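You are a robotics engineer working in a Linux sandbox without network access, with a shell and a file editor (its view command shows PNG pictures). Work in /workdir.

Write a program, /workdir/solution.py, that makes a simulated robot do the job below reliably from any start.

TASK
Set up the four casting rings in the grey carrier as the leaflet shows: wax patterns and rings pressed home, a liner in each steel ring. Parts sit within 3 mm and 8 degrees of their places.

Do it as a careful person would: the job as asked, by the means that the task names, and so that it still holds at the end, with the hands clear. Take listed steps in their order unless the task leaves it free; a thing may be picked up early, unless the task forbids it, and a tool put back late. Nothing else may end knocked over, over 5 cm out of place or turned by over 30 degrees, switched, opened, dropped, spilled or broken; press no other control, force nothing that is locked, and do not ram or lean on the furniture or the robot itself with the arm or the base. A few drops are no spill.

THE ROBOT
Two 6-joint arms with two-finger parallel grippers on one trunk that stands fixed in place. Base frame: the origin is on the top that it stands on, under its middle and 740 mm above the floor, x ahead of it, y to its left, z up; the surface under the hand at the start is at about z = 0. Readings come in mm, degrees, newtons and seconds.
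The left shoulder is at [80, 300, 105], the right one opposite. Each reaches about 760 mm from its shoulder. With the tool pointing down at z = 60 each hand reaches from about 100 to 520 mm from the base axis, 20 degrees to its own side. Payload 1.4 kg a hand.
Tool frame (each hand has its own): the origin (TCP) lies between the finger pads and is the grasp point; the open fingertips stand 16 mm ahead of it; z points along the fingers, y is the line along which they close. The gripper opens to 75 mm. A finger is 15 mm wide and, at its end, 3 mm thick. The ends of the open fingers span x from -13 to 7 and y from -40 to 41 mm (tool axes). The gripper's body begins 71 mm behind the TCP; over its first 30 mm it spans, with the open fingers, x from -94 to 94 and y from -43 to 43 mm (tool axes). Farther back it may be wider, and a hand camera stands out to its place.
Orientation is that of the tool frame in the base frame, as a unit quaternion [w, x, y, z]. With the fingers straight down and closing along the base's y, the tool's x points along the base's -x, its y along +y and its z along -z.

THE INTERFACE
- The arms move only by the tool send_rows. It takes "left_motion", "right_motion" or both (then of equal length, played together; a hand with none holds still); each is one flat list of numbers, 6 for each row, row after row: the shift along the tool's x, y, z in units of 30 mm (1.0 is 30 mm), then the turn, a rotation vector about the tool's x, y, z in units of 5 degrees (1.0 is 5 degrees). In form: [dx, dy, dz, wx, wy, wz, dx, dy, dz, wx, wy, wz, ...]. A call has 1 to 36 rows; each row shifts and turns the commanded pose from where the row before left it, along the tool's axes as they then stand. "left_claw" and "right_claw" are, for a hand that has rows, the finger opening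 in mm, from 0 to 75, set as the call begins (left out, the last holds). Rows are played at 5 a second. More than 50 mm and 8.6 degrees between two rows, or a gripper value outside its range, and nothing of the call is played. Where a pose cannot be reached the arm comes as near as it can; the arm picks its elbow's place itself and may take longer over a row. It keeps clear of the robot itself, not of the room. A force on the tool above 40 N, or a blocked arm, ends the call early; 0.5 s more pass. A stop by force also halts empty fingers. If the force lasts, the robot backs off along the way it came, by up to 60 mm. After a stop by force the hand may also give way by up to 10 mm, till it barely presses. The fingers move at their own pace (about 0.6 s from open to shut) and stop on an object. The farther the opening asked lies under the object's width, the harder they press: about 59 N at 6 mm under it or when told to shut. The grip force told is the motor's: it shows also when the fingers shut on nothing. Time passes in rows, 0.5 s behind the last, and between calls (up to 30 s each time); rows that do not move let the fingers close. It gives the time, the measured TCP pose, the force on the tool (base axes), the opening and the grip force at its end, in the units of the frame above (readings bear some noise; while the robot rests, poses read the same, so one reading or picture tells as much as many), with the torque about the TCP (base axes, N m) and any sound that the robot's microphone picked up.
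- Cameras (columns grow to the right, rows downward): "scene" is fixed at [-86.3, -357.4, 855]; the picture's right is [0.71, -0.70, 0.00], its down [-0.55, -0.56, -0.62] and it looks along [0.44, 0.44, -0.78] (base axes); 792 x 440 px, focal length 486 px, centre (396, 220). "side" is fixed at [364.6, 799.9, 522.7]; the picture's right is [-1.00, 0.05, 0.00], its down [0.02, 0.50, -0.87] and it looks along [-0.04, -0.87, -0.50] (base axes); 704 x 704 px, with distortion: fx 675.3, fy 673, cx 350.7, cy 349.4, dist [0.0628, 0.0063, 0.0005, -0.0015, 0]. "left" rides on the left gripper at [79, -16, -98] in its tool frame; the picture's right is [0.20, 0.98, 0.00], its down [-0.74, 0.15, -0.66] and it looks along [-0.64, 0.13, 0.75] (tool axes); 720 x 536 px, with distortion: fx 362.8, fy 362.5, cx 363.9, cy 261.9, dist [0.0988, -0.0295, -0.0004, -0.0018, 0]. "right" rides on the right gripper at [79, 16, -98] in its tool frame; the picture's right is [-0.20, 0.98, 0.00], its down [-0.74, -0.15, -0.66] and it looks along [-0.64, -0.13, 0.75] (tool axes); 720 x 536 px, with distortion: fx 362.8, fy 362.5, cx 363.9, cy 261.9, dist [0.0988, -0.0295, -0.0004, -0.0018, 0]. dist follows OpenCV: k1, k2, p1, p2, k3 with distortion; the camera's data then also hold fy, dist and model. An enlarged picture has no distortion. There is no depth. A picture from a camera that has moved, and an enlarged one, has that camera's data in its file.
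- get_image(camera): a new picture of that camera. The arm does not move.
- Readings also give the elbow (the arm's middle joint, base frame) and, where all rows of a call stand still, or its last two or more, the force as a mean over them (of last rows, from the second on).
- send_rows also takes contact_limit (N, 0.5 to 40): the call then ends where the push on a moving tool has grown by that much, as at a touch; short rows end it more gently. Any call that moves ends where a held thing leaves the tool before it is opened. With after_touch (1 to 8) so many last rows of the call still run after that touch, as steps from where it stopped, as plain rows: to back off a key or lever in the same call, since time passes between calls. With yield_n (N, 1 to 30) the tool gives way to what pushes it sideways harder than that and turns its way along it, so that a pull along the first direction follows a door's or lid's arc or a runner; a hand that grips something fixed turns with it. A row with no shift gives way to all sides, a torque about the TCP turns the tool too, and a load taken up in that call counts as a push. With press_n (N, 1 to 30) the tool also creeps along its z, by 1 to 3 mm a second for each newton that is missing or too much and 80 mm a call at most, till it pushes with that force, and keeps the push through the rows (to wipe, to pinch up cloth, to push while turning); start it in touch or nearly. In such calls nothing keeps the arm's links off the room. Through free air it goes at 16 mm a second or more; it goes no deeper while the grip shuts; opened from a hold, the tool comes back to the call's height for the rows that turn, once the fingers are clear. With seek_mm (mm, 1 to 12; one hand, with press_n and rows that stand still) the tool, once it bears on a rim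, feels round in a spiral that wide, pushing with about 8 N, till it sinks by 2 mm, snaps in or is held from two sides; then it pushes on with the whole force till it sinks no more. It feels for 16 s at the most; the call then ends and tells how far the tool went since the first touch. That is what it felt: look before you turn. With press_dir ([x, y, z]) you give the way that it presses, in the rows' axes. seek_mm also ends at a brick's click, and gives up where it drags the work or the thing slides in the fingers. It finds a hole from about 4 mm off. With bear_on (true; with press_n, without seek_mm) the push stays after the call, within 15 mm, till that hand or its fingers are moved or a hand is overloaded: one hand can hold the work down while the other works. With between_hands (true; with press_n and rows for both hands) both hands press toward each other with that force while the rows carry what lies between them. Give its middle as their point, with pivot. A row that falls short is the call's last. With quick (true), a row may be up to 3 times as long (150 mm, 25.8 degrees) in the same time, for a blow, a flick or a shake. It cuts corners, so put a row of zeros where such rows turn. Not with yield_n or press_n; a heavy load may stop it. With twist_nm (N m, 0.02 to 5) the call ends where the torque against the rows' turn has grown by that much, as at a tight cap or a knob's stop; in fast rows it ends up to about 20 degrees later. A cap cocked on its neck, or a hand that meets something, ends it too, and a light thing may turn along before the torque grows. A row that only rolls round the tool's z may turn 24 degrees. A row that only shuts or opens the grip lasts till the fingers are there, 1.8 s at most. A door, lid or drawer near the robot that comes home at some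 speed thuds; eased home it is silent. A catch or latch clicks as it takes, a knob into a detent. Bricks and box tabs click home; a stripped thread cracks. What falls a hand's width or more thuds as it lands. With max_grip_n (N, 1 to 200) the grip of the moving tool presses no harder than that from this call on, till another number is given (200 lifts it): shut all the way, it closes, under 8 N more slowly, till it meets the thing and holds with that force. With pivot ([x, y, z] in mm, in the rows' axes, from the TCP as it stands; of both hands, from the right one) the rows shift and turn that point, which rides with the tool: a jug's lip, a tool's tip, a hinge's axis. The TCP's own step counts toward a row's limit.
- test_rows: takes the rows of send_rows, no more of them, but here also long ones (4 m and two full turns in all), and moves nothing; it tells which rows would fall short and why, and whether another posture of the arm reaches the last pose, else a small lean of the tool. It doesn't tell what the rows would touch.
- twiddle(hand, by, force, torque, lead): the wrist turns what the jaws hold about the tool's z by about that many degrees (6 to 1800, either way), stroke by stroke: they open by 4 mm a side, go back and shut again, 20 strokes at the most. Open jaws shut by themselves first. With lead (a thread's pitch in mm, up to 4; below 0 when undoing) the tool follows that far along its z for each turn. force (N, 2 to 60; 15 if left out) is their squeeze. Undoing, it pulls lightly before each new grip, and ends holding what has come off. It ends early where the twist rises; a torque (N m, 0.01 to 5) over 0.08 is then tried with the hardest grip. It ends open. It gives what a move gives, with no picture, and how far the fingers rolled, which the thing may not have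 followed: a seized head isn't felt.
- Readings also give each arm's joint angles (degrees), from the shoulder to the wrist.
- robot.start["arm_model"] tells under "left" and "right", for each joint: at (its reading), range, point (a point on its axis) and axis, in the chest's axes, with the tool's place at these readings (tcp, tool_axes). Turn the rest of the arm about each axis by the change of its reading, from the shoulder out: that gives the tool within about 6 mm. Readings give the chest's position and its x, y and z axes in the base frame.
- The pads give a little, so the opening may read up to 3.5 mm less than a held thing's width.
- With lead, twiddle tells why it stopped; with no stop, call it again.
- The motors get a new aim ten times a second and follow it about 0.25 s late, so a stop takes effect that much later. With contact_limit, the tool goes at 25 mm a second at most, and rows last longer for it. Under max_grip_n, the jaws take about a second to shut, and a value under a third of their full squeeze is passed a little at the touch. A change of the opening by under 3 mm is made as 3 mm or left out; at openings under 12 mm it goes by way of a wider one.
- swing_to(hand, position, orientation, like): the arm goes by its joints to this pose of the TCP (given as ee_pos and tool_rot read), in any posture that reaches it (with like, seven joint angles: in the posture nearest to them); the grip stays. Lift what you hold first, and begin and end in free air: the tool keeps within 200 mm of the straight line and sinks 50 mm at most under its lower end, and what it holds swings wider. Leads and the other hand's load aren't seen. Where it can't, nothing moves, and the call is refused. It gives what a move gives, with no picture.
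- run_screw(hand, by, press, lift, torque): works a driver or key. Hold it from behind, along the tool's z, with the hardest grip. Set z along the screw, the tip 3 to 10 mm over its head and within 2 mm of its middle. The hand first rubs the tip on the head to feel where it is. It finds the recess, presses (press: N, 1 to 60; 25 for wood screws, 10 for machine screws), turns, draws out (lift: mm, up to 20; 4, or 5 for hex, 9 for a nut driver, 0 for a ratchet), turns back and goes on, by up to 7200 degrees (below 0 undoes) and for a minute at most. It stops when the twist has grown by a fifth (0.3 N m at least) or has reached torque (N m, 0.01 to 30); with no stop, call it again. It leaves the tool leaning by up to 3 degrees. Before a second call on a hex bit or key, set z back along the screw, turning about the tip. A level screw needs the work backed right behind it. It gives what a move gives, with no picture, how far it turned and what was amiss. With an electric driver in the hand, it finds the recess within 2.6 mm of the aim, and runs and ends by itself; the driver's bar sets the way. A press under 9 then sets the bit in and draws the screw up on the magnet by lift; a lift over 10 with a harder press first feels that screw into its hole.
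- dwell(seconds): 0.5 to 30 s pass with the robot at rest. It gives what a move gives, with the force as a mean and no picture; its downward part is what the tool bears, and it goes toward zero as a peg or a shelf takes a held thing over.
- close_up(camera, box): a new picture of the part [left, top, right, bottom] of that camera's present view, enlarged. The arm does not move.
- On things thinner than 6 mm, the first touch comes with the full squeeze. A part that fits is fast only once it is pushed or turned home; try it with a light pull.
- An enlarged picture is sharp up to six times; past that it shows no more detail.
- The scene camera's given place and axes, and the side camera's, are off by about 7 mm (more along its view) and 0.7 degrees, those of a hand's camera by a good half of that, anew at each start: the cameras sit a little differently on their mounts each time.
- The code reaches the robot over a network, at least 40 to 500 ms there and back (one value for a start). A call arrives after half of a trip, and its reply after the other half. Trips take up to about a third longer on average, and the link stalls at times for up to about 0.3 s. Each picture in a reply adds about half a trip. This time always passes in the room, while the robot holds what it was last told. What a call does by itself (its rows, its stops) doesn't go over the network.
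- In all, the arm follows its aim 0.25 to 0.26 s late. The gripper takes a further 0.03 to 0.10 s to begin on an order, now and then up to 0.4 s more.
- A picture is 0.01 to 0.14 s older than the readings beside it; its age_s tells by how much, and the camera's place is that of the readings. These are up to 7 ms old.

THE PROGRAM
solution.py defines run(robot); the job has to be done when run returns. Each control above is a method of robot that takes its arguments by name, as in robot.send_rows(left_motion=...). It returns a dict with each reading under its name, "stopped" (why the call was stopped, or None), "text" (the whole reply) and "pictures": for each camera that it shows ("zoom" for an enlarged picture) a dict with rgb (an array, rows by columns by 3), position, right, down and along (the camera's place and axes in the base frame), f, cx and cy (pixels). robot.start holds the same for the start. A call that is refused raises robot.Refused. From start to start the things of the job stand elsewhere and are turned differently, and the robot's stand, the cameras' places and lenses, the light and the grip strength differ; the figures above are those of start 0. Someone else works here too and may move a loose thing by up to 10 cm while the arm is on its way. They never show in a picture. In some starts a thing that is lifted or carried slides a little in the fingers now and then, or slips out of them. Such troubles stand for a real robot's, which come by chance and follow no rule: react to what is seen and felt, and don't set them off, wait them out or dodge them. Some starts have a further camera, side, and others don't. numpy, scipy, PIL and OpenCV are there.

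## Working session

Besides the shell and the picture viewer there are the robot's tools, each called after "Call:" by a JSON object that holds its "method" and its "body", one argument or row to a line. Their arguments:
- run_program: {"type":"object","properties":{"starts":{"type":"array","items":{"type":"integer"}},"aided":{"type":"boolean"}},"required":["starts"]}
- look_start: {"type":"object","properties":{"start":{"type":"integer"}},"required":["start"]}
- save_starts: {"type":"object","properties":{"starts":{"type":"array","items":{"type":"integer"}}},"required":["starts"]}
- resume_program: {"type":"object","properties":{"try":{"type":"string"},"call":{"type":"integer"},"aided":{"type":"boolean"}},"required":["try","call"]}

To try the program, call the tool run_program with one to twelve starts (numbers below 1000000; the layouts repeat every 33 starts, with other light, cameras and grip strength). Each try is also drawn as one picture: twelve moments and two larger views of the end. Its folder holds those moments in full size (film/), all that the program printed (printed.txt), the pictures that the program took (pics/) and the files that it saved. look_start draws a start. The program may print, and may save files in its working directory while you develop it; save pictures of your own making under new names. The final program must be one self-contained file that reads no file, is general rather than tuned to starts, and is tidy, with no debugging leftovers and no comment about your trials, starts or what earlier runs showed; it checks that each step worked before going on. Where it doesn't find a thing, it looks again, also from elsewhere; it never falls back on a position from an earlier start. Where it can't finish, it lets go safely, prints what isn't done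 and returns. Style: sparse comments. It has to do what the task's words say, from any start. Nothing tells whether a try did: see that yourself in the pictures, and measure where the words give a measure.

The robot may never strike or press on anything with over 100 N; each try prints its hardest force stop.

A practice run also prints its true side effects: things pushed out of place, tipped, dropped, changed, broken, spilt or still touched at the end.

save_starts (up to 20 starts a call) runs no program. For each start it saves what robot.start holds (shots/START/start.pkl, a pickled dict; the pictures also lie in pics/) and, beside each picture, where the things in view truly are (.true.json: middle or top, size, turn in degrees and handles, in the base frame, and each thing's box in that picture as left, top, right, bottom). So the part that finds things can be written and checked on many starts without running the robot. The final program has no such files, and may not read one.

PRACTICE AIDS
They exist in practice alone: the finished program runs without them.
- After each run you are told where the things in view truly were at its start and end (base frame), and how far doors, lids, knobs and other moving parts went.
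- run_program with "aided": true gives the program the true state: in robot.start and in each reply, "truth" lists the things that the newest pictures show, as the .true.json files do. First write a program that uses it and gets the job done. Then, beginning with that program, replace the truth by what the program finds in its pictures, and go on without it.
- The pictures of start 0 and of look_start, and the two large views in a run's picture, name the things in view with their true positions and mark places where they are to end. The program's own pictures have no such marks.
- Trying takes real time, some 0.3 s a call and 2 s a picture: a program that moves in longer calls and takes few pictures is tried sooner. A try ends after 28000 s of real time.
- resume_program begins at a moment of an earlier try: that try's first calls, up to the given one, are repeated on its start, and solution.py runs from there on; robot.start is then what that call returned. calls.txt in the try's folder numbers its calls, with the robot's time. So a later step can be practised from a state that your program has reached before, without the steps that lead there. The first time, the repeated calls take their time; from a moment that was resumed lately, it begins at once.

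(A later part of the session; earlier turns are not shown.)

```bash
cd /workdir; cat src/a_geometry.py src/b_arm.py
```

```text
"""Sets up the four casting rings in the grey carrier. Lengths are in mm, angles in radians."""
import copy
import itertools
from collections import namedtuple

import cv2
import numpy as np
from scipy import ndimage
from scipy.optimize import least_squares
from scipy.spatial.transform import Rotation

DEG = np.pi / 180
X, Y, Z = 0, 1, 2
UP = np.array([0., 0., 1.])
rng = np.random.default_rng(0)
inv = np.linalg.inv


class Setback(Exception):
    """A step did not work and may be tried again."""


class Refusal(Setback):
    """The controller would not let an arm go that way."""


# ---------------------------------------------------------------- geometry

def shift(x=0., y=0., z=0.):
    x, y, z = np.broadcast_arrays(x, y, z)
    T = np.tile(np.eye(4), x.shape + (1, 1))
    T[..., 0, 3], T[..., 1, 3], T[..., 2, 3] = x, y, z
    return T


def turn(axis, angle):
    T = np.tile(np.eye(4), np.shape(angle) + (1, 1))
    i, j = (axis + 1) % 3, (axis + 2) % 3
    T[..., i, i] = T[..., j, j] = np.cos(angle)
    T[..., j, i] = np.sin(angle)
    T[..., i, j] = -T[..., j, i]
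    return T


def twist(v):
    """The pose for a shift and a rotation vector."""
    T = shift(*v[..., :3].T)
    T[..., :3, :3] = Rotation.from_rotvec(v[..., 3:]).as_matrix()
    return T


def nudged(T, x, pivot):
    """A pose shifted and turned in the frame of a pivot."""
    return pivot @ twist(x) @ inv(pivot) @ T


def untwist(T):
    return np.concatenate([T[..., :3, 3], Rotation.from_matrix(T[..., :3, :3]).as_rotvec()], -1)


def apply(T, points):
    points = np.asarray(points, float)
    origin = T[..., :3, 3] if points.ndim == 1 else T[..., None, :3, 3]
    return points @ np.swapaxes(T[..., :3, :3], -1, -2) + origin


def length(v):
    return np.linalg.norm(v, axis=-1)


def unit(v):
    return v / (length(v)[..., None] + 1e-12)


def lean(T):
    """The angle between a pose's z axis and the vertical."""
    return np.arccos(np.clip(T[..., 2, 2], -1, 1))


def grid(*axes):
    return np.stack(np.meshgrid(*axes, indexing='ij'), -1).reshape(-1, len(axes))


def spokes(count):
    """Directions all round the z axis, and the tangents there."""
    return np.moveaxis(turn(Z, np.arange(count) * 2 * np.pi / count)[:, :3, :2], -1, 0)


def segment_distance(points, a, b):
    a, d = np.asarray(a, float), np.subtract(b, a)
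    t = np.clip(((points - a) * d).sum(-1) / (d * d).sum(-1), 0, 1)
    return length(points - a - t[..., None] * d)


# ---------------------------------------------------------------- kinematics

LINKS = [((0, 0, 0), Z), ((20, 0, 0), Y), ((0, 0, 264), Y), ((245, 0, 60), Y), ((0, 0, -74), X), ((0, 0, 0), Z)]
DOWN = np.diag([-1., 1., -1., 1.])
FLANGE = DOWN @ shift(44, 0, 166.25)
MASSES = [(1, (0, 0, 132), 1.2), (2, (122, 0, 30), 1.), (3, (30, 0, -44), .5), (4, (0, 0, 0), .4), (6, (-40, 0, -95), .7)]


def frames(q):
    """The frames after each joint, then the tool's, seen from the shoulder."""
    T, out = np.eye(4), []
    for j, (offset, axis) in enumerate(LINKS):
        T = T @ shift(*offset) @ turn(axis, q[..., j])
        out.append(T)
    return out + [T @ FLANGE]


def solve(T):
    """Joint angles for tool poses seen from the shoulder; NaN where out of reach."""
    wrist = T @ inv(FLANGE)
    x, y, z = np.moveaxis(wrist[..., :3, 3], -1, 0)
    heading = np.arctan2(y, x)
    M = turn(Z, -heading) @ wrist
    pitch = np.arctan2(M[..., 0, 2], M[..., 2, 2])
    r, z = np.hypot(x, y) - 20 + 74 * np.sin(pitch), z + 74 * np.cos(pitch)
    upper, fore = 264., np.hypot(245., 60.)
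    cosine = (r * r + z * z - upper ** 2 - fore ** 2) / (2 * upper * fore)
    bend = np.arccos(np.where(abs(cosine) < 1, cosine, np.nan))
    shoulder = np.arctan2(r, z) - np.arctan2(fore * np.sin(bend), upper + fore * cosine)
    elbow = bend - np.arctan2(245., 60.)
    return np.stack([heading, shoulder, elbow, pitch - shoulder - elbow, -np.arcsin(np.clip(M[..., 1, 2], -1, 1)),
                     np.arctan2(M[..., 1, 0], M[..., 1, 1])], -1)


def jacobian(q, point=(0, 0, 0)):
    F = frames(q)
    axes = np.array([F[j][:3, axis] for j, (_, axis) in enumerate(LINKS)])
    levers = apply(F[6], point) - np.array([f[:3, 3] for f in F[:6]])
    return np.vstack([np.cross(axes, levers).T, axes.T])


def gravity(q):
    """The torque of the arm's weight on each joint, in N m."""
    F = frames(q)
    torque = np.zeros(np.shape(q))
    for k, centre, mass in MASSES:
        for j, (_, axis) in enumerate(LINKS[:k + 1]):
            moment = np.cross(apply(F[k], centre) - F[j][..., :3, 3], UP * -.00981 * mass)
            torque[..., j] += (moment * F[j][..., :3, axis]).sum(-1)
    return torque


def tool_pose(point, yaw, tilt, roll=0.):
    """Fingers down at a point; a positive tilt points them toward the camera's side."""
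    return shift(*np.moveaxis(np.asarray(point, float), -1, 0)) @ turn(Z, yaw) @ DOWN @ turn(Y, tilt) @ turn(X, roll)


# The robot's shape as balls: (x, z, radius) for a finger, (x, y, z, radius) otherwise.
FINGER = np.array([(5, 14, 2), (1, 14, 2), (-3, 14, 2), (4, 7, 3), (-2, 7, 3), (-8, 7, 3), (3, -1, 4), (-6, -1, 4),
                   (-14, -1, 4), (2, -11, 5), (-10, -11, 5), (-21, -11, 5), (0, -23, 7), (-15, -23, 7), (-29, -23, 7),
                   (-2, -37, 9), (-21, -37, 9), (-40, -38, 9), (-3, -54, 11), (-28, -54, 11), (-52, -50, 11),
                   (-68, -57, 11), (-85, -62, 11), (-3, -68, 11), (-28, -68, 11), (-55, -68, 11)], float)
BODY = np.array([(x, y, -76, 16) for x in (-82, -57, -32, -7) for y in (-27, 0, 27)] + [(-80, 0, -98, 18)]
                + [(-44, 0, z, 32) for z in (-100, -125, -150, -175)], float)
BRACKET = np.array([(x, -.14 * (x + 44), .14 * x - 121, 8) for x in range(-5, 71, 15)] + [(86, -18, -107, 18)], float)
LIMBS = {3: np.array([(50, 0, -74, 38), (72, 0, -74, 36), (35, 0, -29, 34), (0, 0, 0, 42)], float),
         2: np.array([(245 * t, 0, 60 * t, 46) for t in (.8, .6, .4, .2, 0)]),
         1: np.array([(0, 0, 264 * t, 42) for t in (.8, .6, .4, .2, 0)])}


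FINGER_FILLING = np.array([(x, 16 - back, r) for back in 11 * 1.14 ** np.arange(14) - 10 for r in [1.4 + .14 * back]
                           for x in np.linspace(7 - r, r - 5 - .82 * back, 7)])


def finger_balls(finger, width):
    x, z, r = np.repeat(finger, 2, 0).T
    return np.c_[x, (width / 2 + .8 * r) * np.tile([-1, 1], len(finger)), z, r]


def hand_balls(side, width):
    return np.vstack([finger_balls(FINGER, width), BODY, BRACKET * [1, side, 1, 1]])


def place_balls(T, balls):
    centres = apply(T, balls[:, :3])
    return np.concatenate([centres, np.broadcast_to(balls[:, 3:], centres.shape[:-1] + (1,))], -1)


# ---------------------------------------------------------------- one arm

STIFFNESS = np.array([80, 80, 80, 10, 10, 10.])
FRICTION = np.array([.42, .7, .9, 1.2, 1.1, 1.]) * DEG
JITTER = np.array([.12, .18, .18, .2, .2, .2]) * DEG
# What is calibrated: the arm's mount, the camera's mount, joint offsets, joint flex and backlash.
ERROR_MEAN = np.r_[np.zeros(18), np.array([0, .03, .03, .45, .6, .5, -.17, -.07, -.03, -.06, -.12, -.07]) * DEG]
ERROR_SPREAD = np.r_[10, 5, 4, np.array([.7, 1, .7]) * DEG, 3, 3, 3, [.4 * DEG] * 3, [3 * DEG] * 6,
                     np.array([.01, .08, .08, .25, .25, .25] + [.07] * 6) * DEG]


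class Arm:
    def __init__(self, robot, name):
        self.robot, self.name, self.side = robot, name, 1 if name == 'left' else -1
        self.shoulder = shift(60, 300 * self.side, 105)
        self.mount = shift(78.6, -16.3 * self.side, -98) @ turn(Z, -(90 + 11.7 * self.side) * DEG) \
            @ turn(X, 41.06 * DEG) @ turn(Z, np.pi)
        self.low, self.high = np.array([[-145, -88, -88, -178, -88, -118], [145, 118, 85, -2, 88, 118]]) * DEG
        self.lens = robot.start['pictures'][name]
        self.errors, self.cast = ERROR_MEAN.copy(), np.zeros(2, np.float32)
        self.lag_precision = np.tile(np.diag([1 / .3, 1 / .1, 1 / .4, 1 / .1]) ** 2, (6, 1, 1))
        self.lag_evidence = np.array([self.lag_precision[j] @ [FRICTION[j], .05 * DEG, 0, 0] for j in range(6)])
        self.held, self.in_hand, self.taken_at, self.fingertip = None, None, None, None
        self.partner, self.subject, self.anchor, self.shyness = None, None, None, 0
        self.read(robot.start)
        self.aim, self.opening = self.q.copy(), self.width

    def call(self, control, **arguments):
        """Works one of the robot's controls and listens for the part at hand to snap home."""
        reply = getattr(self.robot, control)(**arguments)
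        if self.subject and 'heard: snap' in reply['text']:
            self.subject.snapped = self.subject.snaps
        return reply

    def move(self, control, **arguments):
        """Reads both arms after a move, since the resting one creeps."""
        reply = self.call(control, **arguments)
        for arm in (self, self.partner):
            arm.read(reply)
        return reply

    def read(self, reply):
        a, s = reply[self.name + '_joint angles'], self.side
        q = np.array([-s * a[0], a[1], a[3] - 90, a[4] - 90, s * (a[5] - 90), s * a[6]]) * DEG
        J = jacobian(q)[:3] / .13
        miss = (reply[self.name + '_ee_pos'] - self.nominal(q)[:3, 3]) / .13
        self.q = q + np.linalg.solve(J.T @ J + np.eye(6) / (.035 * DEG) ** 2, J.T @ miss)
        self.width = reply[self.name + '_width']

    def nominal(self, q):
        return self.shoulder @ frames(q)[6]

    def bent(self, q, strain=0., errors=None):
        """True joint angles for motor angles q; strain is the aim's lead over them."""
        e = self.errors if errors is None else errors
        return q + e[12:18] + e[18:24] * gravity(q) + e[24:30] * np.tanh(4 * strain / DEG)

    def base(self, errors=None):
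        return self.shoulder @ twist((self.errors if errors is None else errors)[:6])

    def lens_pose(self, errors=None):
        return self.mount @ twist((self.errors if errors is None else errors)[6:12])

    def tool_at(self, q, strain=0., errors=None):
        return self.base(errors) @ frames(self.bent(q, strain, errors))[6]

    @property
    def tool(self):
        return self.tool_at(self.q, self.aim - self.q)

    def joints_for(self, T):
        true = solve(inv(self.base()) @ T)
        return 2 * true - self.bent(true)

    def slack(self, q):
        """The distance to the nearest joint limit."""
        return np.nan_to_num(np.minimum(q - self.low, self.high - q).min(-1), nan=-1)

    def balls(self, q, width, load=True):
        """The balls of the hand with its load, then of the wrist, the forearm and the upper arm."""
        F, base, hand = frames(self.bent(q)), self.base(), hand_balls(self.side, width)
        if load and self.held:
            hand = np.vstack([hand, place_balls(self.in_hand, self.held.shape.balls)])
        return np.concatenate([place_balls(base @ F[k], b) for k, b in [(6, hand), *LIMBS.items()]], -2)

    def body_gap(self, q, balls):
        """The distance from the arm's balls to the trunk, the arms' roots and its own upper arm."""
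        p, r = balls[..., :3], balls[..., 3]
        F = frames(self.bent(q))
        shoulder, elbow = ((self.base() @ f)[..., None, :3, 3] for f in F[1:3])
        near, far = (segment_distance(p, (60, y, 0), (60, y, 90)) - 66 for y in (300 * self.side, -300 * self.side))
        own = np.minimum(near, segment_distance(p, shoulder, elbow) - 56)
        trunk = np.minimum.reduce([far, segment_distance(p, (0, 0, 0), (-200, 0, 700)) - 45,
                                   segment_distance(p, (0, 0, 0), (0, 0, 60)) - 68])
        wrist_ahead = (inv(F[0]) @ F[4])[..., 0, 3] - 40
        return np.minimum.reduce([(own - r)[..., :-10].min(-1), (trunk - r)[..., :-3].min(-1), wrist_ahead])

    def zone_gap(self, q, width):
        """The distance from the hand, as the controller reckons it, to the zones that it keeps round the arms' roots."""
        balls = place_balls(self.nominal(q), hand_balls(self.side, width))
        p = balls[..., :3]
        p[..., 1] = abs(p[..., 1])
        gap = np.minimum(segment_distance(p, (64, 221, 39), (64, 379, 39)) - 46, length(p - (60, 300, 92)) - 78)
        return (gap - balls[..., 3]).min(-1)

    def lag_terms(self, q, way):
        load = gravity(q)
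        return np.stack([way, way * abs(load), np.ones(6), load], -1)

    def lead(self, q, way):
        """How far the aim must lie beyond q to overcome friction and sag, short of what counts as a blocked arm."""
        weights = np.linalg.solve(self.lag_precision, self.lag_evidence[..., None])[..., 0]
        lead = (self.lag_terms(q, way) * weights).sum(-1)
        return lead / max(1, length(jacobian(q)[:3] @ lead) / 22)

    def learn_lag(self, way):
        terms = self.lag_terms(self.q, way) * abs(way)[:, None] / .2
        self.lag_precision += terms[:, :, None] * terms[:, None, :]
        self.lag_evidence += terms * (self.aim - self.q)[:, None] / .2

    def play(self, aims, hold=1, width=None, test=False, **options):
        """Sends joint aims as rows, split so that no row is too long."""
        path = [self.aim]
        for aim in list(aims) + [aims[-1]] * hold:
            aim = np.clip(aim, self.low + .2 * DEG, self.high - .2 * DEG)
            for count in itertools.count(1):
                q = np.linspace(path[-1], aim, count + 1)
                steps = self.steps(q)
                if length(steps[:, :3]).max() < 45 and length(steps[:, 3:]).max() < 8.2 * DEG:
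                    break
            path += list(q[1:])
        if width is not None:
            self.opening = options[self.name + '_claw'] = float(width)
        for i in range(0, len(path) - 1, 36):
            q = np.array(path[i:i + 37])
            rows = {self.name + '_motion': (self.steps(q) / np.repeat([30, 5 * DEG], 3)).ravel().tolist()}
            if test and 'fall short' in self.call('test_rows', **rows)['text']:
                note('refused', self.robot.last['text'][:200], q[0] / DEG, q[-1] / DEG)
                self.shyness += 12
                raise Refusal('the arm cannot go there')
            reply = self.move('send_rows', **rows, **options)
            self.aim = q[-1]
            if reply['stopped'] or 'out of reach' in reply['text']:
                note('short', [l for l in reply['text'].split('\n') if not l.startswith(('left_', 'right_', 'chest', 'clock'))], self.q / DEG, self.aim / DEG)
                self.shyness += 12 * (not reply['stopped'])
                self.recover()
                raise Setback(reply['stopped'] or 'the arm fell short')
            if self.held and self.width < 1:
                raise Setback('it slipped from the fingers')

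    def steps(self, q):
        T = self.nominal(q)
        return untwist(inv(T[:-1]) @ T[1:])

    def swing(self, q):
        """Sets the commanded pose absolutely."""
        T = self.nominal(q)
        self.move('swing_to', hand=self.name, position=T[:3, 3].tolist(),
                  orientation=np.roll(Rotation.from_matrix(T[:3, :3]).as_quat(), 1).tolist())
        self.aim = q.copy()

    def recover(self):
        """After a stop the commanded poses of both arms are unknown: rises into free air and sets them anew."""
        if not self.held and self.width > self.opening + 2:
            self.opening = min(75., self.width + 10)
            self.move('send_rows', **{self.name + '_motion': [0.] * 12, self.name + '_claw': self.opening})
        T = self.nominal(self.q)
        count = int(np.clip((120 - T[2, 3]) / 10, 1, 7))
        row = np.r_[T[2, :3] / 3, 0, 0, 0]
        self.move('send_rows', **{self.name + '_motion': np.tile(row, count).tolist()})
        for arm, q in ((self, self.q), (self.partner, self.partner.aim)):
            try:
                arm.swing(np.clip(q, arm.low + DEG, arm.high - DEG))
            except self.robot.Refused:
                arm.aim = arm.q.copy()

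    def follow(self, path, step=40., hold=1, **options):
        """Moves through joint waypoints, leading each joint by its friction."""
        aims, last, way = [], self.q, np.zeros(6)
        for q in path:
            travel = q - last
            way = np.where(abs(travel) > .1 * DEG, np.sign(travel), way)
            reach = abs(jacobian(q)[:3] @ travel).sum()
            count = int(max(reach / step, abs(travel).max() / (step * .19 * DEG))) + 1
            lead = self.lead(q, way)
            aims += [p + lead for p in np.linspace(last, q, count + 1)[1:]] + [q + lead] * (count > 2)
            last = q
        self.play(aims, hold, test=True, **options)
        if hold:
            self.learn_lag(way * (abs(travel) > 2 * DEG))

    def glide(self, goal, step=12., **options):
        """Moves the tool to a pose along a straight line."""
        start = self.tool
        move = np.r_[goal[:3, 3] - start[:3, 3], untwist(inv(start) @ goal)[3:]]
        count = int(max(length(move[:3]) / step, length(move[3:]) / (5 * DEG))) + 1
        poses = [shift(*move[:3] * t) @ start @ twist(np.r_[0, 0, 0, move[3:] * t])
                 for t in np.linspace(0, 1, count + 1)[1:]]
        path = self.joints_for(np.array(poses))
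        if self.slack(path).min() < -2 * DEG:
            raise Setback('out of reach')
        self.follow(path, **options)

    def rise(self, height):
        """Lifts the tool straight up as far as it can go, and the rest of the way with the shoulder."""
        path = self.joints_for(shift(z=np.linspace(0, height, int(height / 12) + 2)[1:]) @ self.tool)
        within = np.logical_and.accumulate(self.slack(path) > min(0, self.slack(self.q) - DEG))
        path = list(path[within])
        if not within.all():
            q = path[-1] if path else self.q
            path.append(q + height * (1 - within.mean()) / jacobian(q)[2, 1] * np.eye(6)[1])
        self.follow(path)

    def grip(self, width, force=None):
        options = {} if force is None else {'max_grip_n': float(force)}
        self.play([self.aim], hold=0, width=width, **options)

    def step_joints(self, change):
        """Moves only the joints with a change; friction keeps the others where they are."""
        way = np.sign(change)
        lead = self.lead(self.q, way)
        lead += way * np.clip(way * (self.aim - self.q - lead), 0, 2 * DEG)
        self.play([np.where(way != 0, self.q + change + lead, self.aim)], hold=2)

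    def settle(self, point, goal, weights, tolerance, attitude, tries=8):
        """Brings a point of the tool to a goal. Each joint that moves adds its own jitter, so few are used."""
        for attempt in range(tries + 1):
            T = self.tool
            miss = weights @ (goal - apply(T, point))
            if length(miss) < tolerance or attempt == tries:
                return length(miss) < tolerance
            twist_weights = np.array([.25, .25, .1]) / DEG
            miss = np.r_[miss, twist_weights * untwist(attitude @ inv(T))[3:]]
            J = jacobian(self.bent(self.q), point)
            J = np.vstack([weights @ J[:3], twist_weights[:, None] * J[3:]])
            options = []
            for used in itertools.product((0, 1), repeat=6):
                change = np.linalg.lstsq(J * used, miss, rcond=1e-6)[0] * used
                if any(used) and self.slack(self.q + change) > min(1.5 * DEG, self.slack(self.q) - .1 * DEG):
                    cost = ((J @ change - miss) ** 2).sum() + ((J * used * JITTER) ** 2).sum()
                    options.append((cost, tuple(change)))
            if not options:
                return False
            self.step_joints(np.array(min(options)[1]))

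    def descent(self, q, point):
        """The joint change that lowers a point of the tool by 1 mm. The shoulder alone is steadiest, if its lever is long."""
        J = jacobian(self.bent(q), point)
        straight = np.r_[0, np.linalg.lstsq(J[:, 1:4], -np.eye(6)[2], rcond=None)[0], 0, 0]
        share = np.clip((190 + J[2, 1]) / 40, 0, 1)
        return share * straight + (1 - share) * np.eye(6)[1] / max(-J[2, 1], 150)

    def lower(self, point, height):
        """Lowers a point of the tool to a height. Gives how far it stays above."""
        for attempt in range(3):
            above = apply(self.tool, point)[2] - height
            if above < .7 or attempt and above > 4.5:
                break
            self.step_joints(min(above, 12 if attempt == 0 else 3) * self.descent(self.q, point))
        return apply(self.tool, point)[2] - height

    def hover(self, goal, point, height):
        """The pose from which lowering a point by this height leads to a goal."""
        q = self.joints_for(goal)
        if np.isnan(q).any():
            raise Setback('out of reach')
        return self.tool_at(q - height * self.descent(q, point))

    def line_up(self, goal, point, height, tolerance, tries=8):
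        """Brings a point of the tool to where lowering takes it to the goal. Tells whether it is there."""
        hover = self.hover(goal, point, height)
        drift = (apply(goal, point) - apply(hover, point)) / height
        weights = np.array([[1, 0, drift[0]], [0, 1, drift[1]], [0, 0, .25 * tolerance]])
        if tries and length(untwist(inv(hover @ shift(*point)) @ self.tool @ shift(*point)) * [1, 1, 1, 120, 120, 40]) > 6:
            self.glide(hover)
        return self.settle(point, apply(hover, point), weights, tolerance, hover, tries)

    def press(self, goal, point, force):
        """Pushes straight down at a point of the tool, by aiming each joint beyond a goal as far as its spring asks."""
        q = self.joints_for(goal)
        rest = q + self.lead(q, np.zeros(6))
        bend = -force / 1000 * jacobian(self.bent(q), point)[2] / STIFFNESS
        self.play(np.vstack([np.linspace(self.aim, rest, 4)[1:], np.linspace(rest, rest + bend, 11)[1:]]), hold=3)
        note('   force', np.array(self.robot.last[self.name + '_ft_force']), apply(self.tool, point) - apply(goal, point))
        self.play(np.linspace(self.aim, self.q + self.lead(self.q, np.zeros(6)), 5)[1:], hold=2)
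```

```bash
cd /workdir; cat src/d_things.py
```

```text
# ---------------------------------------------------------------- the things on the table

def tube(radius, wall, height):
    return Shape(circles=[(0, 0, z, r) for r in (radius, radius - wall) for z in (height, 0)],
                 walls=[(radius, 0, radius, height)], solids=[(radius - wall, radius, 0, height)])


def sprue_base(radius):
    return Shape(circles=[(0, 0, 17, radius), (0, 0, 22, 5.6), (0, 0, 0, radius), (0, 0, 17, radius - 2.5),
                          (0, 0, 22, 3.55)], walls=[(radius, 0, radius, 17), (11, 4.7, 5.6, 22)],
                 solids=[(radius - 2.5, radius, 0, 17), (0, radius, 0, 4.7), (0, 5.6, 0, 22), (0, 8, 0, 14)])


def wax_pattern(colour, count, spread):
    """A stem with a ball, and large and small crowns in turn around it."""
    crowns = [(turn(Z, k * 2 * np.pi / count) @ shift(spread, 0, 32.7), np.array([(4.5, 5, 3.1), (3.3, 4.3, 3.1)][k % 2]), 3.3)
              for k in range(count)]
    shape = Shape(circles=[(0, 0, .2, 1.2)], walls=[(2, 1.5, 2, 17)], solids=[(0, 1.2, .2, 2), (0, 2, 1.5, 19)],
                  lumps=crowns + [(shift(z=21.2), np.array([3.9, 3.9, 4.1]), 1.9)], colour=colour)
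    shape.radius, shape.height, shape.crowns = 5 + .77 * spread, 36, np.array([T[:3, 3] for T, _, _ in crowns])
    shape.balls = np.array([(0, 0, z, 2) for z in (2, 6, 10, 14)] + [(0, 0, 21, 4)] + [(*crown, 4.5) for crown in shape.crowns])
    return shape


class Part:
    def __init__(self, kind, pocket, name, colour, shape, rests):
        """rests lists the poses in which the part can lie on the table, with its middle over the origin."""
        self.kind, self.pocket, self.name, self.colour, self.shape = kind, pocket, name, colour, shape
        self.rests, self.pose, self.guesses, self.tried = rests, None, [], []
        self.placed = self.snapped = self.doubted = self.missed = self.done = False
        self.tries = self.presses = self.cleared = 0
        self.trouble = 'an earlier step is not done'
        self.soft, self.snaps = kind != 'pattern' and 'steel' not in name, kind in ('pattern', 'ring')
        self.give = .06 if 'steel' in name else {'base': .2, 'pattern': .65, 'ring': .4, 'liner': .12}[kind]
        self.middle, self.squash = shape.height / 2 * UP, np.eye(4)

    @property
    def centre(self):
        return apply(self.pose, self.middle)

    @property
    def underside(self):
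        return self.lowest(self.pose)

    @property
    def overturned(self):
        """Whether the part has to be tipped before a hand can set it in."""
        return lean(self.pose) > {'base': 40, 'pattern': 100}.get(self.kind, 180) * DEG

    def lowest(self, pose):
        """The height of the lowest point at each pose."""
        if self.kind == 'pattern':
            return (apply(pose, self.shape.balls[:, :3])[..., 2] - self.shape.balls[:, 3]).min(-1)
        _, outer, bottom, top = self.shape.solids.T
        rise, sine = pose[..., 2, 2:3], np.sin(lean(pose))[..., None]
        return pose[..., 2, 3] + (np.minimum(rise * bottom, rise * top) - outer * sine).min(-1)

    def distance(self, points):
        p = apply(inv(self.pose), points.reshape(-1, 3)).reshape(points.shape)
        if self.kind == 'pattern':
            return (length(p[..., None, :] - self.shape.balls[:, :3]) - self.shape.balls[:, 3]).min(-1)
        height = 18 if self.kind == 'base' else self.shape.height
        return slab_distance(length(p[..., :2]) - self.shape.radius, abs(p[..., 2] - height / 2) - height / 2)

    def shows_colour(self, views):
        """Whether the part's outline runs along its own colour or, for a grey part, not along that of a silicone ring."""
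        outlines = [view.project(apply(self.pose, visible_outline(view, self.shape, self.pose, 2.)[0])) for view in views]

        def share(colour):
            return 2 * np.concatenate([[.75], *(view.tint(colour, pixels) for view, pixels in zip(views, outlines))]).mean() - 1

        return max(share('green'), share('yellow')) < .4 if self.colour == 'grey' else share(self.colour) > .6

    def is_gone(self, views):
        """Whether pictures show bare table where the part was."""
        if self.kind == 'pattern':
            points = apply(self.pose, grid([-3, 0, 3], [-3, 0, 3], [21, 31]))
        else:
            points = apply(self.pose @ turn(Z, np.arange(6) * np.pi / 3), grid([self.shape.radius - 4], [0], [4, 13]))
        empty, seen = emptiness(views, points.reshape(-1, 3))
        return empty.sum() > .8 * seen.sum()

    def hides(self, eye, points):
        rays = unit(eye - points)
        along = ((self.centre - points) * rays).sum(-1)
        hidden = length(points + np.maximum(along, 0)[:, None] * rays - self.centre) < 42
        steps = np.maximum(along[hidden, None] + np.arange(-40, 40, 1.2), 1.5)
        marched = apply(inv(self.pose), (points[hidden, None] + rays[hidden, None] * steps[..., None]).reshape(-1, 3))
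        hidden[hidden] = self.shape.contains(marched, .4).reshape(steps.shape).any(-1)
        return hidden


class Carrier:
    name = 'carrier'
    shape = Shape(circles=DISCS.circles + [(*POCKETS[c], 14, BASE_RADII[c] + .75) for c in COLOURS],
                  lines=[((75 * s, -60, 14), (75 * s, 60, 14)) for s in (-1, 1)]
                  + [((-62, 73 * s, 14), (62, 73 * s, 14)) for s in (-1, 1)])

    def __init__(self, pose):
        self.pose = pose

    def distance(self, points):
        p = apply(inv(self.pose), points.reshape(-1, 3)).reshape(points.shape)
        return slab_distance(abs(p[..., 0]) - 75, abs(p[..., 1]) - 73, p[..., 2] - 14)

    def hides(self, eye, points):
        return self.distance(points) < 1


def slab_distance(*gaps):
    gaps = np.stack(gaps, -1)
    return length(np.maximum(gaps, 0)) + np.minimum(gaps.max(-1), 0)


def parts_list():
    """The parts in the order of the leaflet's steps."""
    def lying(height, tilt, middle):
        return shift(z=height) @ turn(Y, tilt * DEG) @ shift(z=-middle)

    parts = [Part('base', c, c + ' sprue base', c, sprue_base(BASE_RADII[c]), [np.eye(4)]) for c in COLOURS]
    parts += [Part('pattern', c, c + ' wax pattern', c, wax_pattern(c, count, spread),
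                   [lying(floor + 1.7 + 18 * np.cos(tilt * DEG), tilt, 18) for floor in (0, 11)])
              for c, count, spread, tilt in zip(COLOURS, (1, 2, 3, 4), (0, 6.2, 7.7, 9.3), (87, 87, 77, 72))]
    for kind, pocket, name, colour, radius, wall, height in [
            ('ring', 'red', 'small steel ring', 'grey', 17, 1.5, 54),
            ('ring', 'green', 'green silicone ring', 'green', 20, 2.9, 54),
            ('ring', 'yellow', 'yellow silicone ring', 'yellow', 22.5, 2.9, 54),
            ('ring', 'blue', 'large steel ring', 'grey', 25, 1.5, 54),
            ('liner', 'red', 'small ring liner', 'grey', 14.7, 1.5, 50),
            ('liner', 'blue', 'large ring liner', 'grey', 22.7, 1.5, 50)]:
        parts.append(Part(kind, pocket, name, colour, tube(radius, wall, height),
                          [np.eye(4), lying(radius, 90, height / 2)]))
    return parts


def mean_over_views(views, points, judge):
    """The mean of judge(view, selection) over the views that show each point."""
    total, count = np.zeros(len(points)), np.zeros(len(points))
    for view in views:
        weight = view.shows(points) * np.clip(2.4 - length(points - view.eye) / 250, 0, 1)
        if weight.any():
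            total[weight > 0] += weight[weight > 0] * judge(view, weight > 0)
            count += weight
    return total / (count + .7)


def colour_score(views, colour, points):
    return mean_over_views(views, points, lambda view, k: view.has_colour(colour, points[k]))


def likeness(views, part, T, slack):
    """How well the pictures agree with a part at each of many poses that may be slack mm off."""
    def sides(view, k, z, aside):
        across = unit(np.cross(T[k, :3, 2], T[k, :3, 3] - view.eye))
        return apply(T[k], z[:, None] * UP) + aside[:, None] * across[:, None]

    def rims(view, k):
        out, along = spokes(12)
        r, _, _, top = part.shape.walls[0]
        points = apply(T[k], np.vstack([r * out + z * UP for _, _, z, r in part.shape.circles[:2]]))
        points = np.hstack([points, sides(view, k, *grid(np.array([.2, .5, .8]) * top, [-r, r]).T)])
        tangents = np.vstack([along, along, [UP] * 6]) @ np.swapaxes(T[k, :3, :3], 1, 2)
        return view.agreement(points, tangents, slack).mean(-1)

    def stem(view, k):
        z, aside, worth = np.array([(2, 0, 2), (6, 0, 1), (10, 0, 1), (14, 0, 1), (18, 0, 1), (21, 2, 1), (21, -2, 1),
                                    (26, 0, 1), (-3.5, 0, -2)]
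                                   + [(z, aside, -1.2) for z in (1, 7, 13) for aside in (-4.5, 4.5)]).T
        return view.has_colour(part.colour, sides(view, k, z, aside)) @ worth / 9

    if len(T) > 6000:
        return np.concatenate([likeness(views, part, half, slack) for half in np.array_split(T, 2)])
    return mean_over_views(views, apply(T, part.middle / 2), stem if part.kind == 'pattern' else rims)


def peaks(scores, points, count):
    """The indices of the best scores that lie apart from each other."""
    scores, found = scores.copy(), []
    while len(found) < count and (scores > .12).any():
        found.append(scores.argmax())
        scores[length(points - points[found[-1]]) < 15] = 0
    return found


def candidates(views, part, places, middle):
    """The likeliest resting poses of a part over some places on the table, each with a score that falls far from a middle."""
    found = []
    for rest in part.rests:
        upright = lean(rest) == 0
        probe = apply(rest, part.middle) + (UP * 8 if part.kind == 'base' else 0)
        kept = places if upright and part.colour == 'grey' else \
            places[colour_score(views, part.colour, places + probe) > (.5 if part.colour == 'grey' else .3)]
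        turns = turn(Z, np.arange(0, 1 if upright else 360 if part.kind == 'pattern' else 180, 9) * DEG) @ rest
        scores = np.array([likeness(views, part, shift(*kept.T) @ T, 2) for T in turns])
        remoteness = np.maximum(length(kept - middle) - 300, 0) / 1500
        for k in peaks(scores.max(0) - remoteness, kept, 4):
            score, T = scores[:, k].max(), shift(*kept[k]) @ turns[scores[:, k].argmax()]
            if part.kind != 'pattern':
                centre = apply(T, part.middle)
                near = sorted((v for v in views if v.shows(centre)), key=lambda view: length(view.eye - centre))[:7]
                T = fit(near, part.shape, T, shift(*centre), [4, 4, 1, .02, .02, .15], (4, 3, 2, 1.5), 3.)[0]
                score = support(near, part.shape, T, 1)
            found.append((score - remoteness[k], T))
    return found


def best_spin(views, part, T, screens=()):
    """The pose turned about the part's own axis so that its crowns agree with the pictures."""
    poses = T @ turn(Z, np.arange(0, 360 if part.kind == 'pattern' else 1, 10) * DEG)
    return max(poses, key=lambda pose: support(views, part.shape, pose, 1.3, screens))


def anywhere(views, part, point):
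    """Rough poses of a part that may lie any way round near a point."""
    places = point * [1, 1, 0] + rng.uniform([-65, -65, 2], [65, 65, 62], (150000, 3))
    if part.colour != 'grey':
        places = places[colour_score(views, part.colour, places) > .5]
    if len(places) < 5:
        return []
    poses = shift(*rng.choice(places, 120000).T)
    poses[:, :3, :3] = Rotation.from_quat(rng.normal(size=(len(poses), 4))).as_matrix()
    centring = shift(*-part.middle)
    poses = poses[np.argsort(-likeness(views, part, poses @ centring, 4))[:400]]
    for slack in (4, 3, 2, 1.5):
        trials = poses[:, None] @ twist(rng.normal(size=(40, 6)) * [.6, .6, .6, .025, .025, 0] * slack)
        scores = likeness(views, part, trials.reshape(-1, 4, 4) @ centring, slack).reshape(len(poses), -1)
        poses = trials[np.arange(len(poses)), scores.argmax(1)]
    return [poses[k] @ centring for k in peaks(scores.max(1), poses[:, :3, 3], 3)]


def measure(views, part, pose, screens):
    """Finds a part from a rough pose in pictures whose cameras are a little off. Gives its pose and a score."""
    def refine(views, T, scale, slack):
        T = best_spin(views, part, T, screens)
        return search(views, part.shape, T, shift(*apply(T, part.middle)), spread * scale, screens, slack, 1.)

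    tilt = .2 if part.kind == 'pattern' else .06
    x, pivot, spread = np.zeros(6), shift(*apply(pose, part.middle)), np.array([4, 4, 3, tilt, tilt, .2])
    for scale in (1, .6, .3):
        trials = x + rng.normal(size=(1200, 6)) * scale
        scores = likeness(views, part, nudged(pose, trials * spread, pivot), 2.5 * scale) - .008 * (trials ** 2).sum(-1)
        x = trials[np.argsort(-scores)[:8]].mean(0)
    pose = nudged(pose, x * spread, pivot)
    poses, scores = zip(*[refine([view], pose, .6, 2.) for view in views])
    seen = apply(np.array(poses), part.middle)
    rays = unit(seen - [view.eye for view in views])
    across = np.eye(3) - .97 * rays[:, :, None] * rays[:, None, :]
    centre = np.linalg.solve(across.sum(0), np.einsum('vij,vj->i', across, seen))
    gaps = np.einsum('vij,vj->vi', across, centre - seen)
    views = [view.shifted(gap) for view, gap in zip(views, gaps)]
    best = np.argmax(scores)
    pose, score = refine(views, shift(*centre - seen[best]) @ poses[best], .3, 1.)
    if part.kind in ('ring', 'liner') and lean(pose) > 90 * DEG:
        pose = pose @ shift(z=part.shape.height) @ turn(X, np.pi)
    return pose, min(score, min(scores) + .12) - .04 * max(0, length(gaps).max() - 3)


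class Leaflet:
    WIDTH, HEIGHT, LEAN = 420, 265, .53

    def __init__(self, pose):
        self.pose = pose

    def distance(self, points):
        x, y, z = np.moveaxis(apply(inv(self.pose), points.reshape(-1, 3)).reshape(points.shape), -1, 0)
        return slab_distance((self.LEAN * z - x) / np.hypot(1, self.LEAN), abs(y) - self.WIDTH / 2, z - self.HEIGHT) - 3


def emptiness(views, points):
    """For each point, how many pictures show bare table through it, and how many show it at all."""
    empty, seen = np.zeros((2, len(points)))
    for view in views:
        near = np.flatnonzero(abs(points - view.eye)[:, :2].max(-1) < 520)
        pixels = view.project(points[near])
        shown = view.sample(view.robot_depth(), pixels) > 1e5
        table = cv2.erode(view.colour('table'), np.ones((3, 3))) > 0
        empty[near] += shown & view.sample(table, pixels)
        seen[near] += shown
    return empty, seen


def footprint_scores(views, poses, inside, outside):
    """For each pose of a footprint, how well the table is covered inside it and bare outside."""
    low, high = poses[:, :2, 3].min(0) - 240, poses[:, :2, 3].max(0) + 240
    xs, ys = (np.arange(a, b, 2.) for a, b in zip(low, high))
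    empty, seen = emptiness(views, grid(xs, ys, [0.]))
    covered = (np.clip(1 - 6 * empty / (seen + .1), -1, 1) * (seen > 0)).reshape(len(xs), -1)
    return sum(sign * ndimage.map_coordinates(covered, ((apply(poses, point)[:, :2] - low) / 2).T, order=0)
               for points, sign in ((inside, 1), (outside, -1)) for point in points)


def find_leaflets(views):
    half = Leaflet.WIDTH / 2
    inside = np.vstack([grid([3, 30], np.linspace(3 - half, half - 3, 12), [0]),
                        grid([10, 20, 40, 60, 80], [3 - half, half - 3], [0])])
    outside = np.vstack([grid([-3, -8], np.linspace(-half, half, 12), [0]),
                         grid([10, 20, 40], [-3 - half, half + 3], [0])])
    x, y, yaw = grid(np.arange(420, 620, 3), np.arange(-700, 750, 4), np.arange(-15, 16) * DEG).T
    poses, leaflets = shift(x, y) @ turn(Z, yaw), []
    scores = footprint_scores(views, poses, inside, outside)
    while scores.max() > 15:
        k = scores.argmax()
        leaflets.append(Leaflet(poses[k]))
        scores[abs(y - y[k]) < Leaflet.WIDTH] = 0
    return leaflets


def track_carrier(views, last):
    """The carrier's rough pose, somewhere around its last one."""
    x, y, yaw = grid(np.arange(-130, 131, 2.5), np.arange(-130, 131, 2.5), np.arange(-30, 31, 2) * DEG).T
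    poses, along = shift(x, y) @ last @ turn(Z, yaw), np.linspace(-58, 58, 9)
    inside, outside = (np.vstack([grid([-75 - gap, 75 + gap], along, [0]), grid(along, [-73 - gap, 73 + gap], [0])])
                       for gap in (-2, 4))
    scores = footprint_scores(views, poses, inside, outside)
    x, y, yaw = (v[scores > scores.max() - 1.5].mean() for v in (x, y, yaw))
    return shift(x, y) @ last @ turn(Z, yaw)


class Clutter:
    """Whatever else stands on the table: the space that no picture shows to be empty."""
    STEP, CORNER = 5., np.array([-60., -520., 2.])

    def __init__(self, views):
        shape = (146, 270, 22)
        points = self.CORNER + self.STEP * grid(*map(np.arange, shape))
        empty, seen = (a.reshape(shape) for a in emptiness(views, points))
        solid, points = empty < np.clip(.25 * seen, .5, 3.5), points.reshape(*shape, 3)
        solid[..., 3:] = np.logical_and.accumulate(solid[..., 3:], -1)
        self.ground, self.bare = points[..., 0, :] * [1, 1, 0], ~solid[..., 0]
        self.table = ndimage.binary_closing(np.pad(self.bare, 10), iterations=9)[10:-10, 10:-10]
        crowded = (self.ground[..., 1] < -100) & (self.ground[..., 0] > 130)
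        self.height = (solid * points[..., 2]).max(-1) * (self.table | crowded)
        self.height = np.where(self.ground[..., 0] < 130, np.minimum(self.height, 5), self.height)
        self.explain([])

    def explain(self, things):
        """Takes known things off the map."""
        for thing in things:
            margin = 8 if isinstance(thing, Part) else 18
            self.height *= np.minimum(*(thing.distance(self.ground + z * UP) for z in (4, 15))) > margin
        blobs = ndimage.label(ndimage.binary_opening(self.height > 0, np.ones((3, 3))))[0]
        large = (blobs > 0) & (np.bincount(blobs.ravel())[blobs] > 30)
        self.height = ndimage.grey_opening(self.height, (2, 2)) * ndimage.binary_dilation(large)
        self.field = ndimage.distance_transform_edt(np.arange(40) * self.STEP > self.height[..., None] - 1) * self.STEP

    def carve(self, views):
        """Lowers the map where closer pictures show bare table through it."""
        taken = self.height > 0
        levels = self.CORNER[2] + self.STEP * np.arange(22)
        empty, _ = emptiness(views, (self.ground[taken][:, None] + levels[:, None] * UP).reshape(-1, 3))
        self.height[taken] = (levels * (empty.reshape(-1, 22) == 0) * (levels <= self.height[taken][:, None])).max(-1)
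        self.explain([])

    def cells(self, points):
        return np.moveaxis((points - self.CORNER) / self.STEP, -1, 0)

    def on_table(self, points):
        return ndimage.map_coordinates(self.table, self.cells(points)[:2], order=0)

    def distance(self, points):
        return ndimage.map_coordinates(self.field, self.cells(points), order=1, mode='nearest') - self.STEP / 2
```

```bash
cd /workdir; cat src/x_dev.py src/fake.py src/ed.py; cat rep.sh; cat t35.py; cat t36.py; ls runs | tail -20
```

```text
import os, pickle, time, resource
cv2.setNumThreads(1)
np.set_printoptions(precision=1, suppress=True, linewidth=170)
SAVE = True
LOG = dict(n=0, file=None, robot=None, part='')


def note(*a):
    with open('log.txt', 'a') as f:
        print('[%d]' % LOG['robot'].calls, *[round(float(x), 2) if isinstance(x, (float, np.floating)) else x for x in a], file=f)


def show(tag, views, part, pose, share, *extra, screens=()):
    LOG['n'] += 1
    ims = []
    for v in views:
        im = (255 * (v.rgb / 255.) ** .7).astype(np.uint8).copy()
        T = pose @ getattr(part, 'squash', np.eye(4))
        pts, _ = visible_outline(v, part.shape, T, 2., screens)
        for p in v.project(apply(T, pts)):
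            cv2.circle(im, (int(round(p[0])), int(round(p[1]))), 1, (255, 0, 255), -1)
        cv2.putText(im, '%d %s %.2f' % (LOG['n'], tag, share), (8, 28), 0, .9, (255, 255, 255), 2)
        ims.append(cv2.resize(im, (720, 540)))
    cv2.imwrite('v%03d.jpg' % LOG['n'], np.hstack(ims)[..., ::-1])
    if SAVE:
        pickle.dump(dict(views=[{k: (v.name if k == 'arm' else v) for k, v in v.__dict__.items() if k != 'cache'} for v in views], pose=pose, name=getattr(part, 'name', 'carrier'),
                     screens=[(p.name, p.pose) for p in screens], extra=extra, squash=getattr(part, 'squash', None)), open('v%03d.pkl' % LOG['n'], 'wb'))
    note('#%d' % LOG['n'], tag, 'share %.2f' % share, *extra)


class Proxy:
    def __init__(self, robot, calls=0):
        self.r, self.calls, self.start, self.Refused = robot, calls, robot.start, robot.Refused

    def __getattr__(self, name):
        if name.startswith('__') or name == 'r':
        def call(**k):
            self.calls += 1
            reply = getattr(self.r, name)(**k)
            if name != 'close_up':
                text = reply['text']
                odd = [l for l in text.split('\n') if any(w in l for w in ('sound', 'click', 'thud', 'crack', 'hear'))]
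                if reply['stopped'] or odd:
                    note('!!', name, reply['stopped'], odd)
                self.last = reply
            return reply
        return call


def freeze(o):
    if isinstance(o, (Part, Carrier, Leaflet, Clutter, Arm)):
        return {k: v for k, v in o.__dict__.items() if k in ('guesses', 'tries', 'presses', 'tried', 'cleared', 'pose', 'placed', 'snapped', 'done', 'doubted', 'missed', 'fingertip', 'errors', 'cast', 'lag_precision', 'lag_evidence', 'aim', 'opening', 'q', 'width', 'lens', 'in_hand', 'height', 'ground', 'table', 'bare')}


def checkpoint(w, part=None):
    if part is not None:
        note('=====', part.name, 't=%.0f cpu=%.0f rss=%d' % (time.time() - LOG['t0'], time.process_time(), resource.getrusage(0).ru_maxrss // 1024))
    d = dict(parts=[freeze(p) for p in w.parts], carrier=freeze(w.carrier), leaflets=[freeze(l) for l in w.leaflets],
             clutter=freeze(w.clutter), arms=[freeze(a) for a in w.arms], held=[(a.held and a.held.name, a.taken_at, a.held and a.held.squash) for a in w.arms], calls=w.robot.calls, start={k: v for k, v in w.robot.start.items() if k != 'pictures'})
    pickle.dump(d, open('ck%d.pkl' % w.robot.calls, 'wb'))
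    if part is not None and w.robot.calls > 2000:
        raise RuntimeError('too many calls')


def restore(path, robot):
    d = pickle.load(open(path, 'rb'))
    robot.start = dict(d['start'], pictures={n: a['lens'] for n, a in zip(('left', 'right'), d['arms'])})
    robot.calls = d['calls']
    w = Job(robot)
    for o, s in zip(w.parts + w.arms, d['parts'] + d['arms']):
        o.__dict__.update(s)
    for a, (name, taken, squash) in zip(w.arms, d.get('held', [])):
        if name:
            a.held, a.taken_at = next(p for p in w.parts if p.name == name), taken
            a.held.squash = squash
    w.carrier, w.leaflets = Carrier(d['carrier']['pose']), [Leaflet(l['pose']) for l in d['leaflets']]
    w.clutter = Clutter.__new__(Clutter)
    w.clutter.__dict__.update(d['clutter'])
    w.clutter.explain([])
    for a in w.arms:
        a.subject = a.held or w.next_part() or w.parts[0]
    return w


def run(robot):
    import traceback
    robot = LOG['robot'] = Proxy(robot)
    LOG['t0'] = time.time()
    w = restore(RESUME, robot) if RESUME else Job(robot)
    try:
        if not RESUME:
            w.map_table()
            note('map', w.carrier.pose[:2, 3])
        experiment(w) if 'experiment' in globals() else w.work()
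    except Exception:
        note(traceback.format_exc())
        print(traceback.format_exc()[-200:])
        if w.clutter is not None:
            checkpoint(w)
        return
    w.free_hands()
    checkpoint(w)
    note('END t=%.0f' % (time.time() - LOG['t0']))
    for part in w.parts:
        if not part.done:
            print(f'Not done: the {part.name} ({part.trouble}).')
import pickle,glob,sys
sys.path.insert(0,'/workdir/dev')
from v import mont,gam
for f in sorted(glob.glob('/workdir/src/[a-x]_*.py')): exec(compile(open(f).read(),f,'exec'))
np.set_printoptions(precision=2,suppress=True,linewidth=170)
def note(*a): print(*[round(float(x),2) if isinstance(x,(float,np.floating)) else x for x in a])
class Fake:
    class Refused(Exception):pass
    def __init__(s,start): s.start=start
def load(path,errors=True):
    d=pickle.load(open(path,'rb'));w=Job(Fake(d['start']))
    if errors:
        for a,e in zip(w.arms,d['errors']):a.errors=e
    for v in d['views']:
        o=View.__new__(View);o.__dict__.update(v);o.arm=w.arms[v['hand']=='right'];o.cache={};w.views.append(o)
    w.data=d;w.truth={t['name']:t for t in d['start'].get('truth',[])}
    return w
def rundir(run): return glob.glob('/workdir/runs/%s*'%run)[0]
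def world(run,call=None):
    cks=sorted(int(f.split('ck')[-1][:-4]) for f in glob.glob(rundir(run)+'/ck*.pkl'))
    return restore(rundir(run)+'/ck%d.pkl'%(call or cks[0]),Fake(None))
def shot(w,run,n):
    d=pickle.load(open(rundir(run)+'/v%03d.pkl'%n,'rb'));V=[]
    for v in d['views']:
        o=View.__new__(View);o.__dict__.update(v);o.arm=w.arms[v['arm']=='right'];o.cache={};V.append(o)
    P={p.name:p for p in w.parts};P['carrier']=w.carrier;S=[]
    for name,pose in d['screens']:P[name].pose=pose;S.append(P[name])
    P[d['name']].squash=d.get('squash')
    return V,P[d['name']],d['pose'],S
def draw(v,shape,T,screens=(),g=.6):
    im=gam(v.rgb,g).copy();pts,_=visible_outline(v,shape,T,2.,screens)
    for p in v.project(apply(T,pts)):cv2.circle(im,(int(round(p[0]*8)),int(round(p[1]*8))),10,(255,0,255),-1,cv2.LINE_AA,3)
    return im
def sub(f,*pairs):
    f='/workdir/src/'+f
    s=open(f).read()
    for a,b in zip(pairs[::2],pairs[1::2]):
        assert s.count(a)==1,(f,a,s.count(a))
        s=s.replace(a,b)
    open(f,'w').write(s)
def cut(f,a,b,new):
    f='/workdir/src/'+f
    s=open(f).read();i=s.index(a);j=s.index(b,i) if b else len(s)
    open(f,'w').write(s[:i]+new+s[j:])
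for d in /workdir/runs/$1*; do echo "== $d"; cat $d/printed.txt; grep -E 'SETBACK|END|!!.*stopped|refused|free hands|cannot insp|short|jammed' $d/log.txt | cut -c1-${2:-170}; done
exec(open('/workdir/src/fake.py').read())
w=world('041_start62',872);p=w.parts[8]
for a in w.arms:a.subject=p
print(p.pose, p.centre)
for clear in (9,4.5):
  grip=usual_grip(p,clear);tools,holds,costs=grasps(p,p.pose,grip)
  for arm in w.arms:
    q=np.array([arm.joints_for(shift(z=r)@tools) for r in (0,25,55)]);sl=arm.slack(q).min(0)/DEG
    for k in np.flatnonzero(sl>0):
        b=arm.balls(q[0,k],grip.opening,False)
        things={n:min((t.distance(bb[:,:3])-bb[:,3])[:-3].min() for bb in arm.balls(q[:,k],grip.opening,False)) for n,t in [('clutter',w.clutter)]+[(x.name,x) for x in w.loose([p])]}
        n=min(things,key=things.get)
        print(clear,arm.name,'dir',tools[k][:3,2],'slack %.0f'%sl[k],'room',w.room(arm,q[:,k],grip.opening,[p],False,True),'body',arm.body_gap(q[:,k],arm.balls(q[:,k],grip.opening,False)),'zone',arm.zone_gap(q[:,k],grip.opening),n,'%.0f'%things[n])
import glob,re
for d in sorted(glob.glob('runs/03[79]_*')+glob.glob('runs/04*')):
    cur=None;L=[]
    for l in open(d+'/log.txt'):
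        m=re.search(r'===== (.*) t=',l)
        if m:cur=m[1]
        if cur and 'base' in cur:
            if 'lowered' in l: L.append([cur.split()[0],'low'+l.split('lowered')[1].strip()])
            elif L and 'seen at' in l: L[-1].append(l.split('seen at')[1].strip().replace('after easing','E'))
            elif L and ' review ' in l and not L[-1][-1].startswith('R'): L[-1].append('R'+re.search(r'share [\d.]+ (\[.*?\] [\d.]+)',l)[1])
    for x in L:
        if len(x)>4 or (x[-1].startswith('R') and float(x[-1].split()[-1])>3): print(d[5:],*x,sep=' | ')
    print(d[5:],len(L),'insertions')
037_start47
038_start41
039_start48
039_start49
039_start50
039_start51
039_start52
039_start53
040_start54
040_start56
040_start57
040_start59
040_start60
040_start82
041_start61
041_start62
041_start63
041_start64
041_start65
041_start66
```

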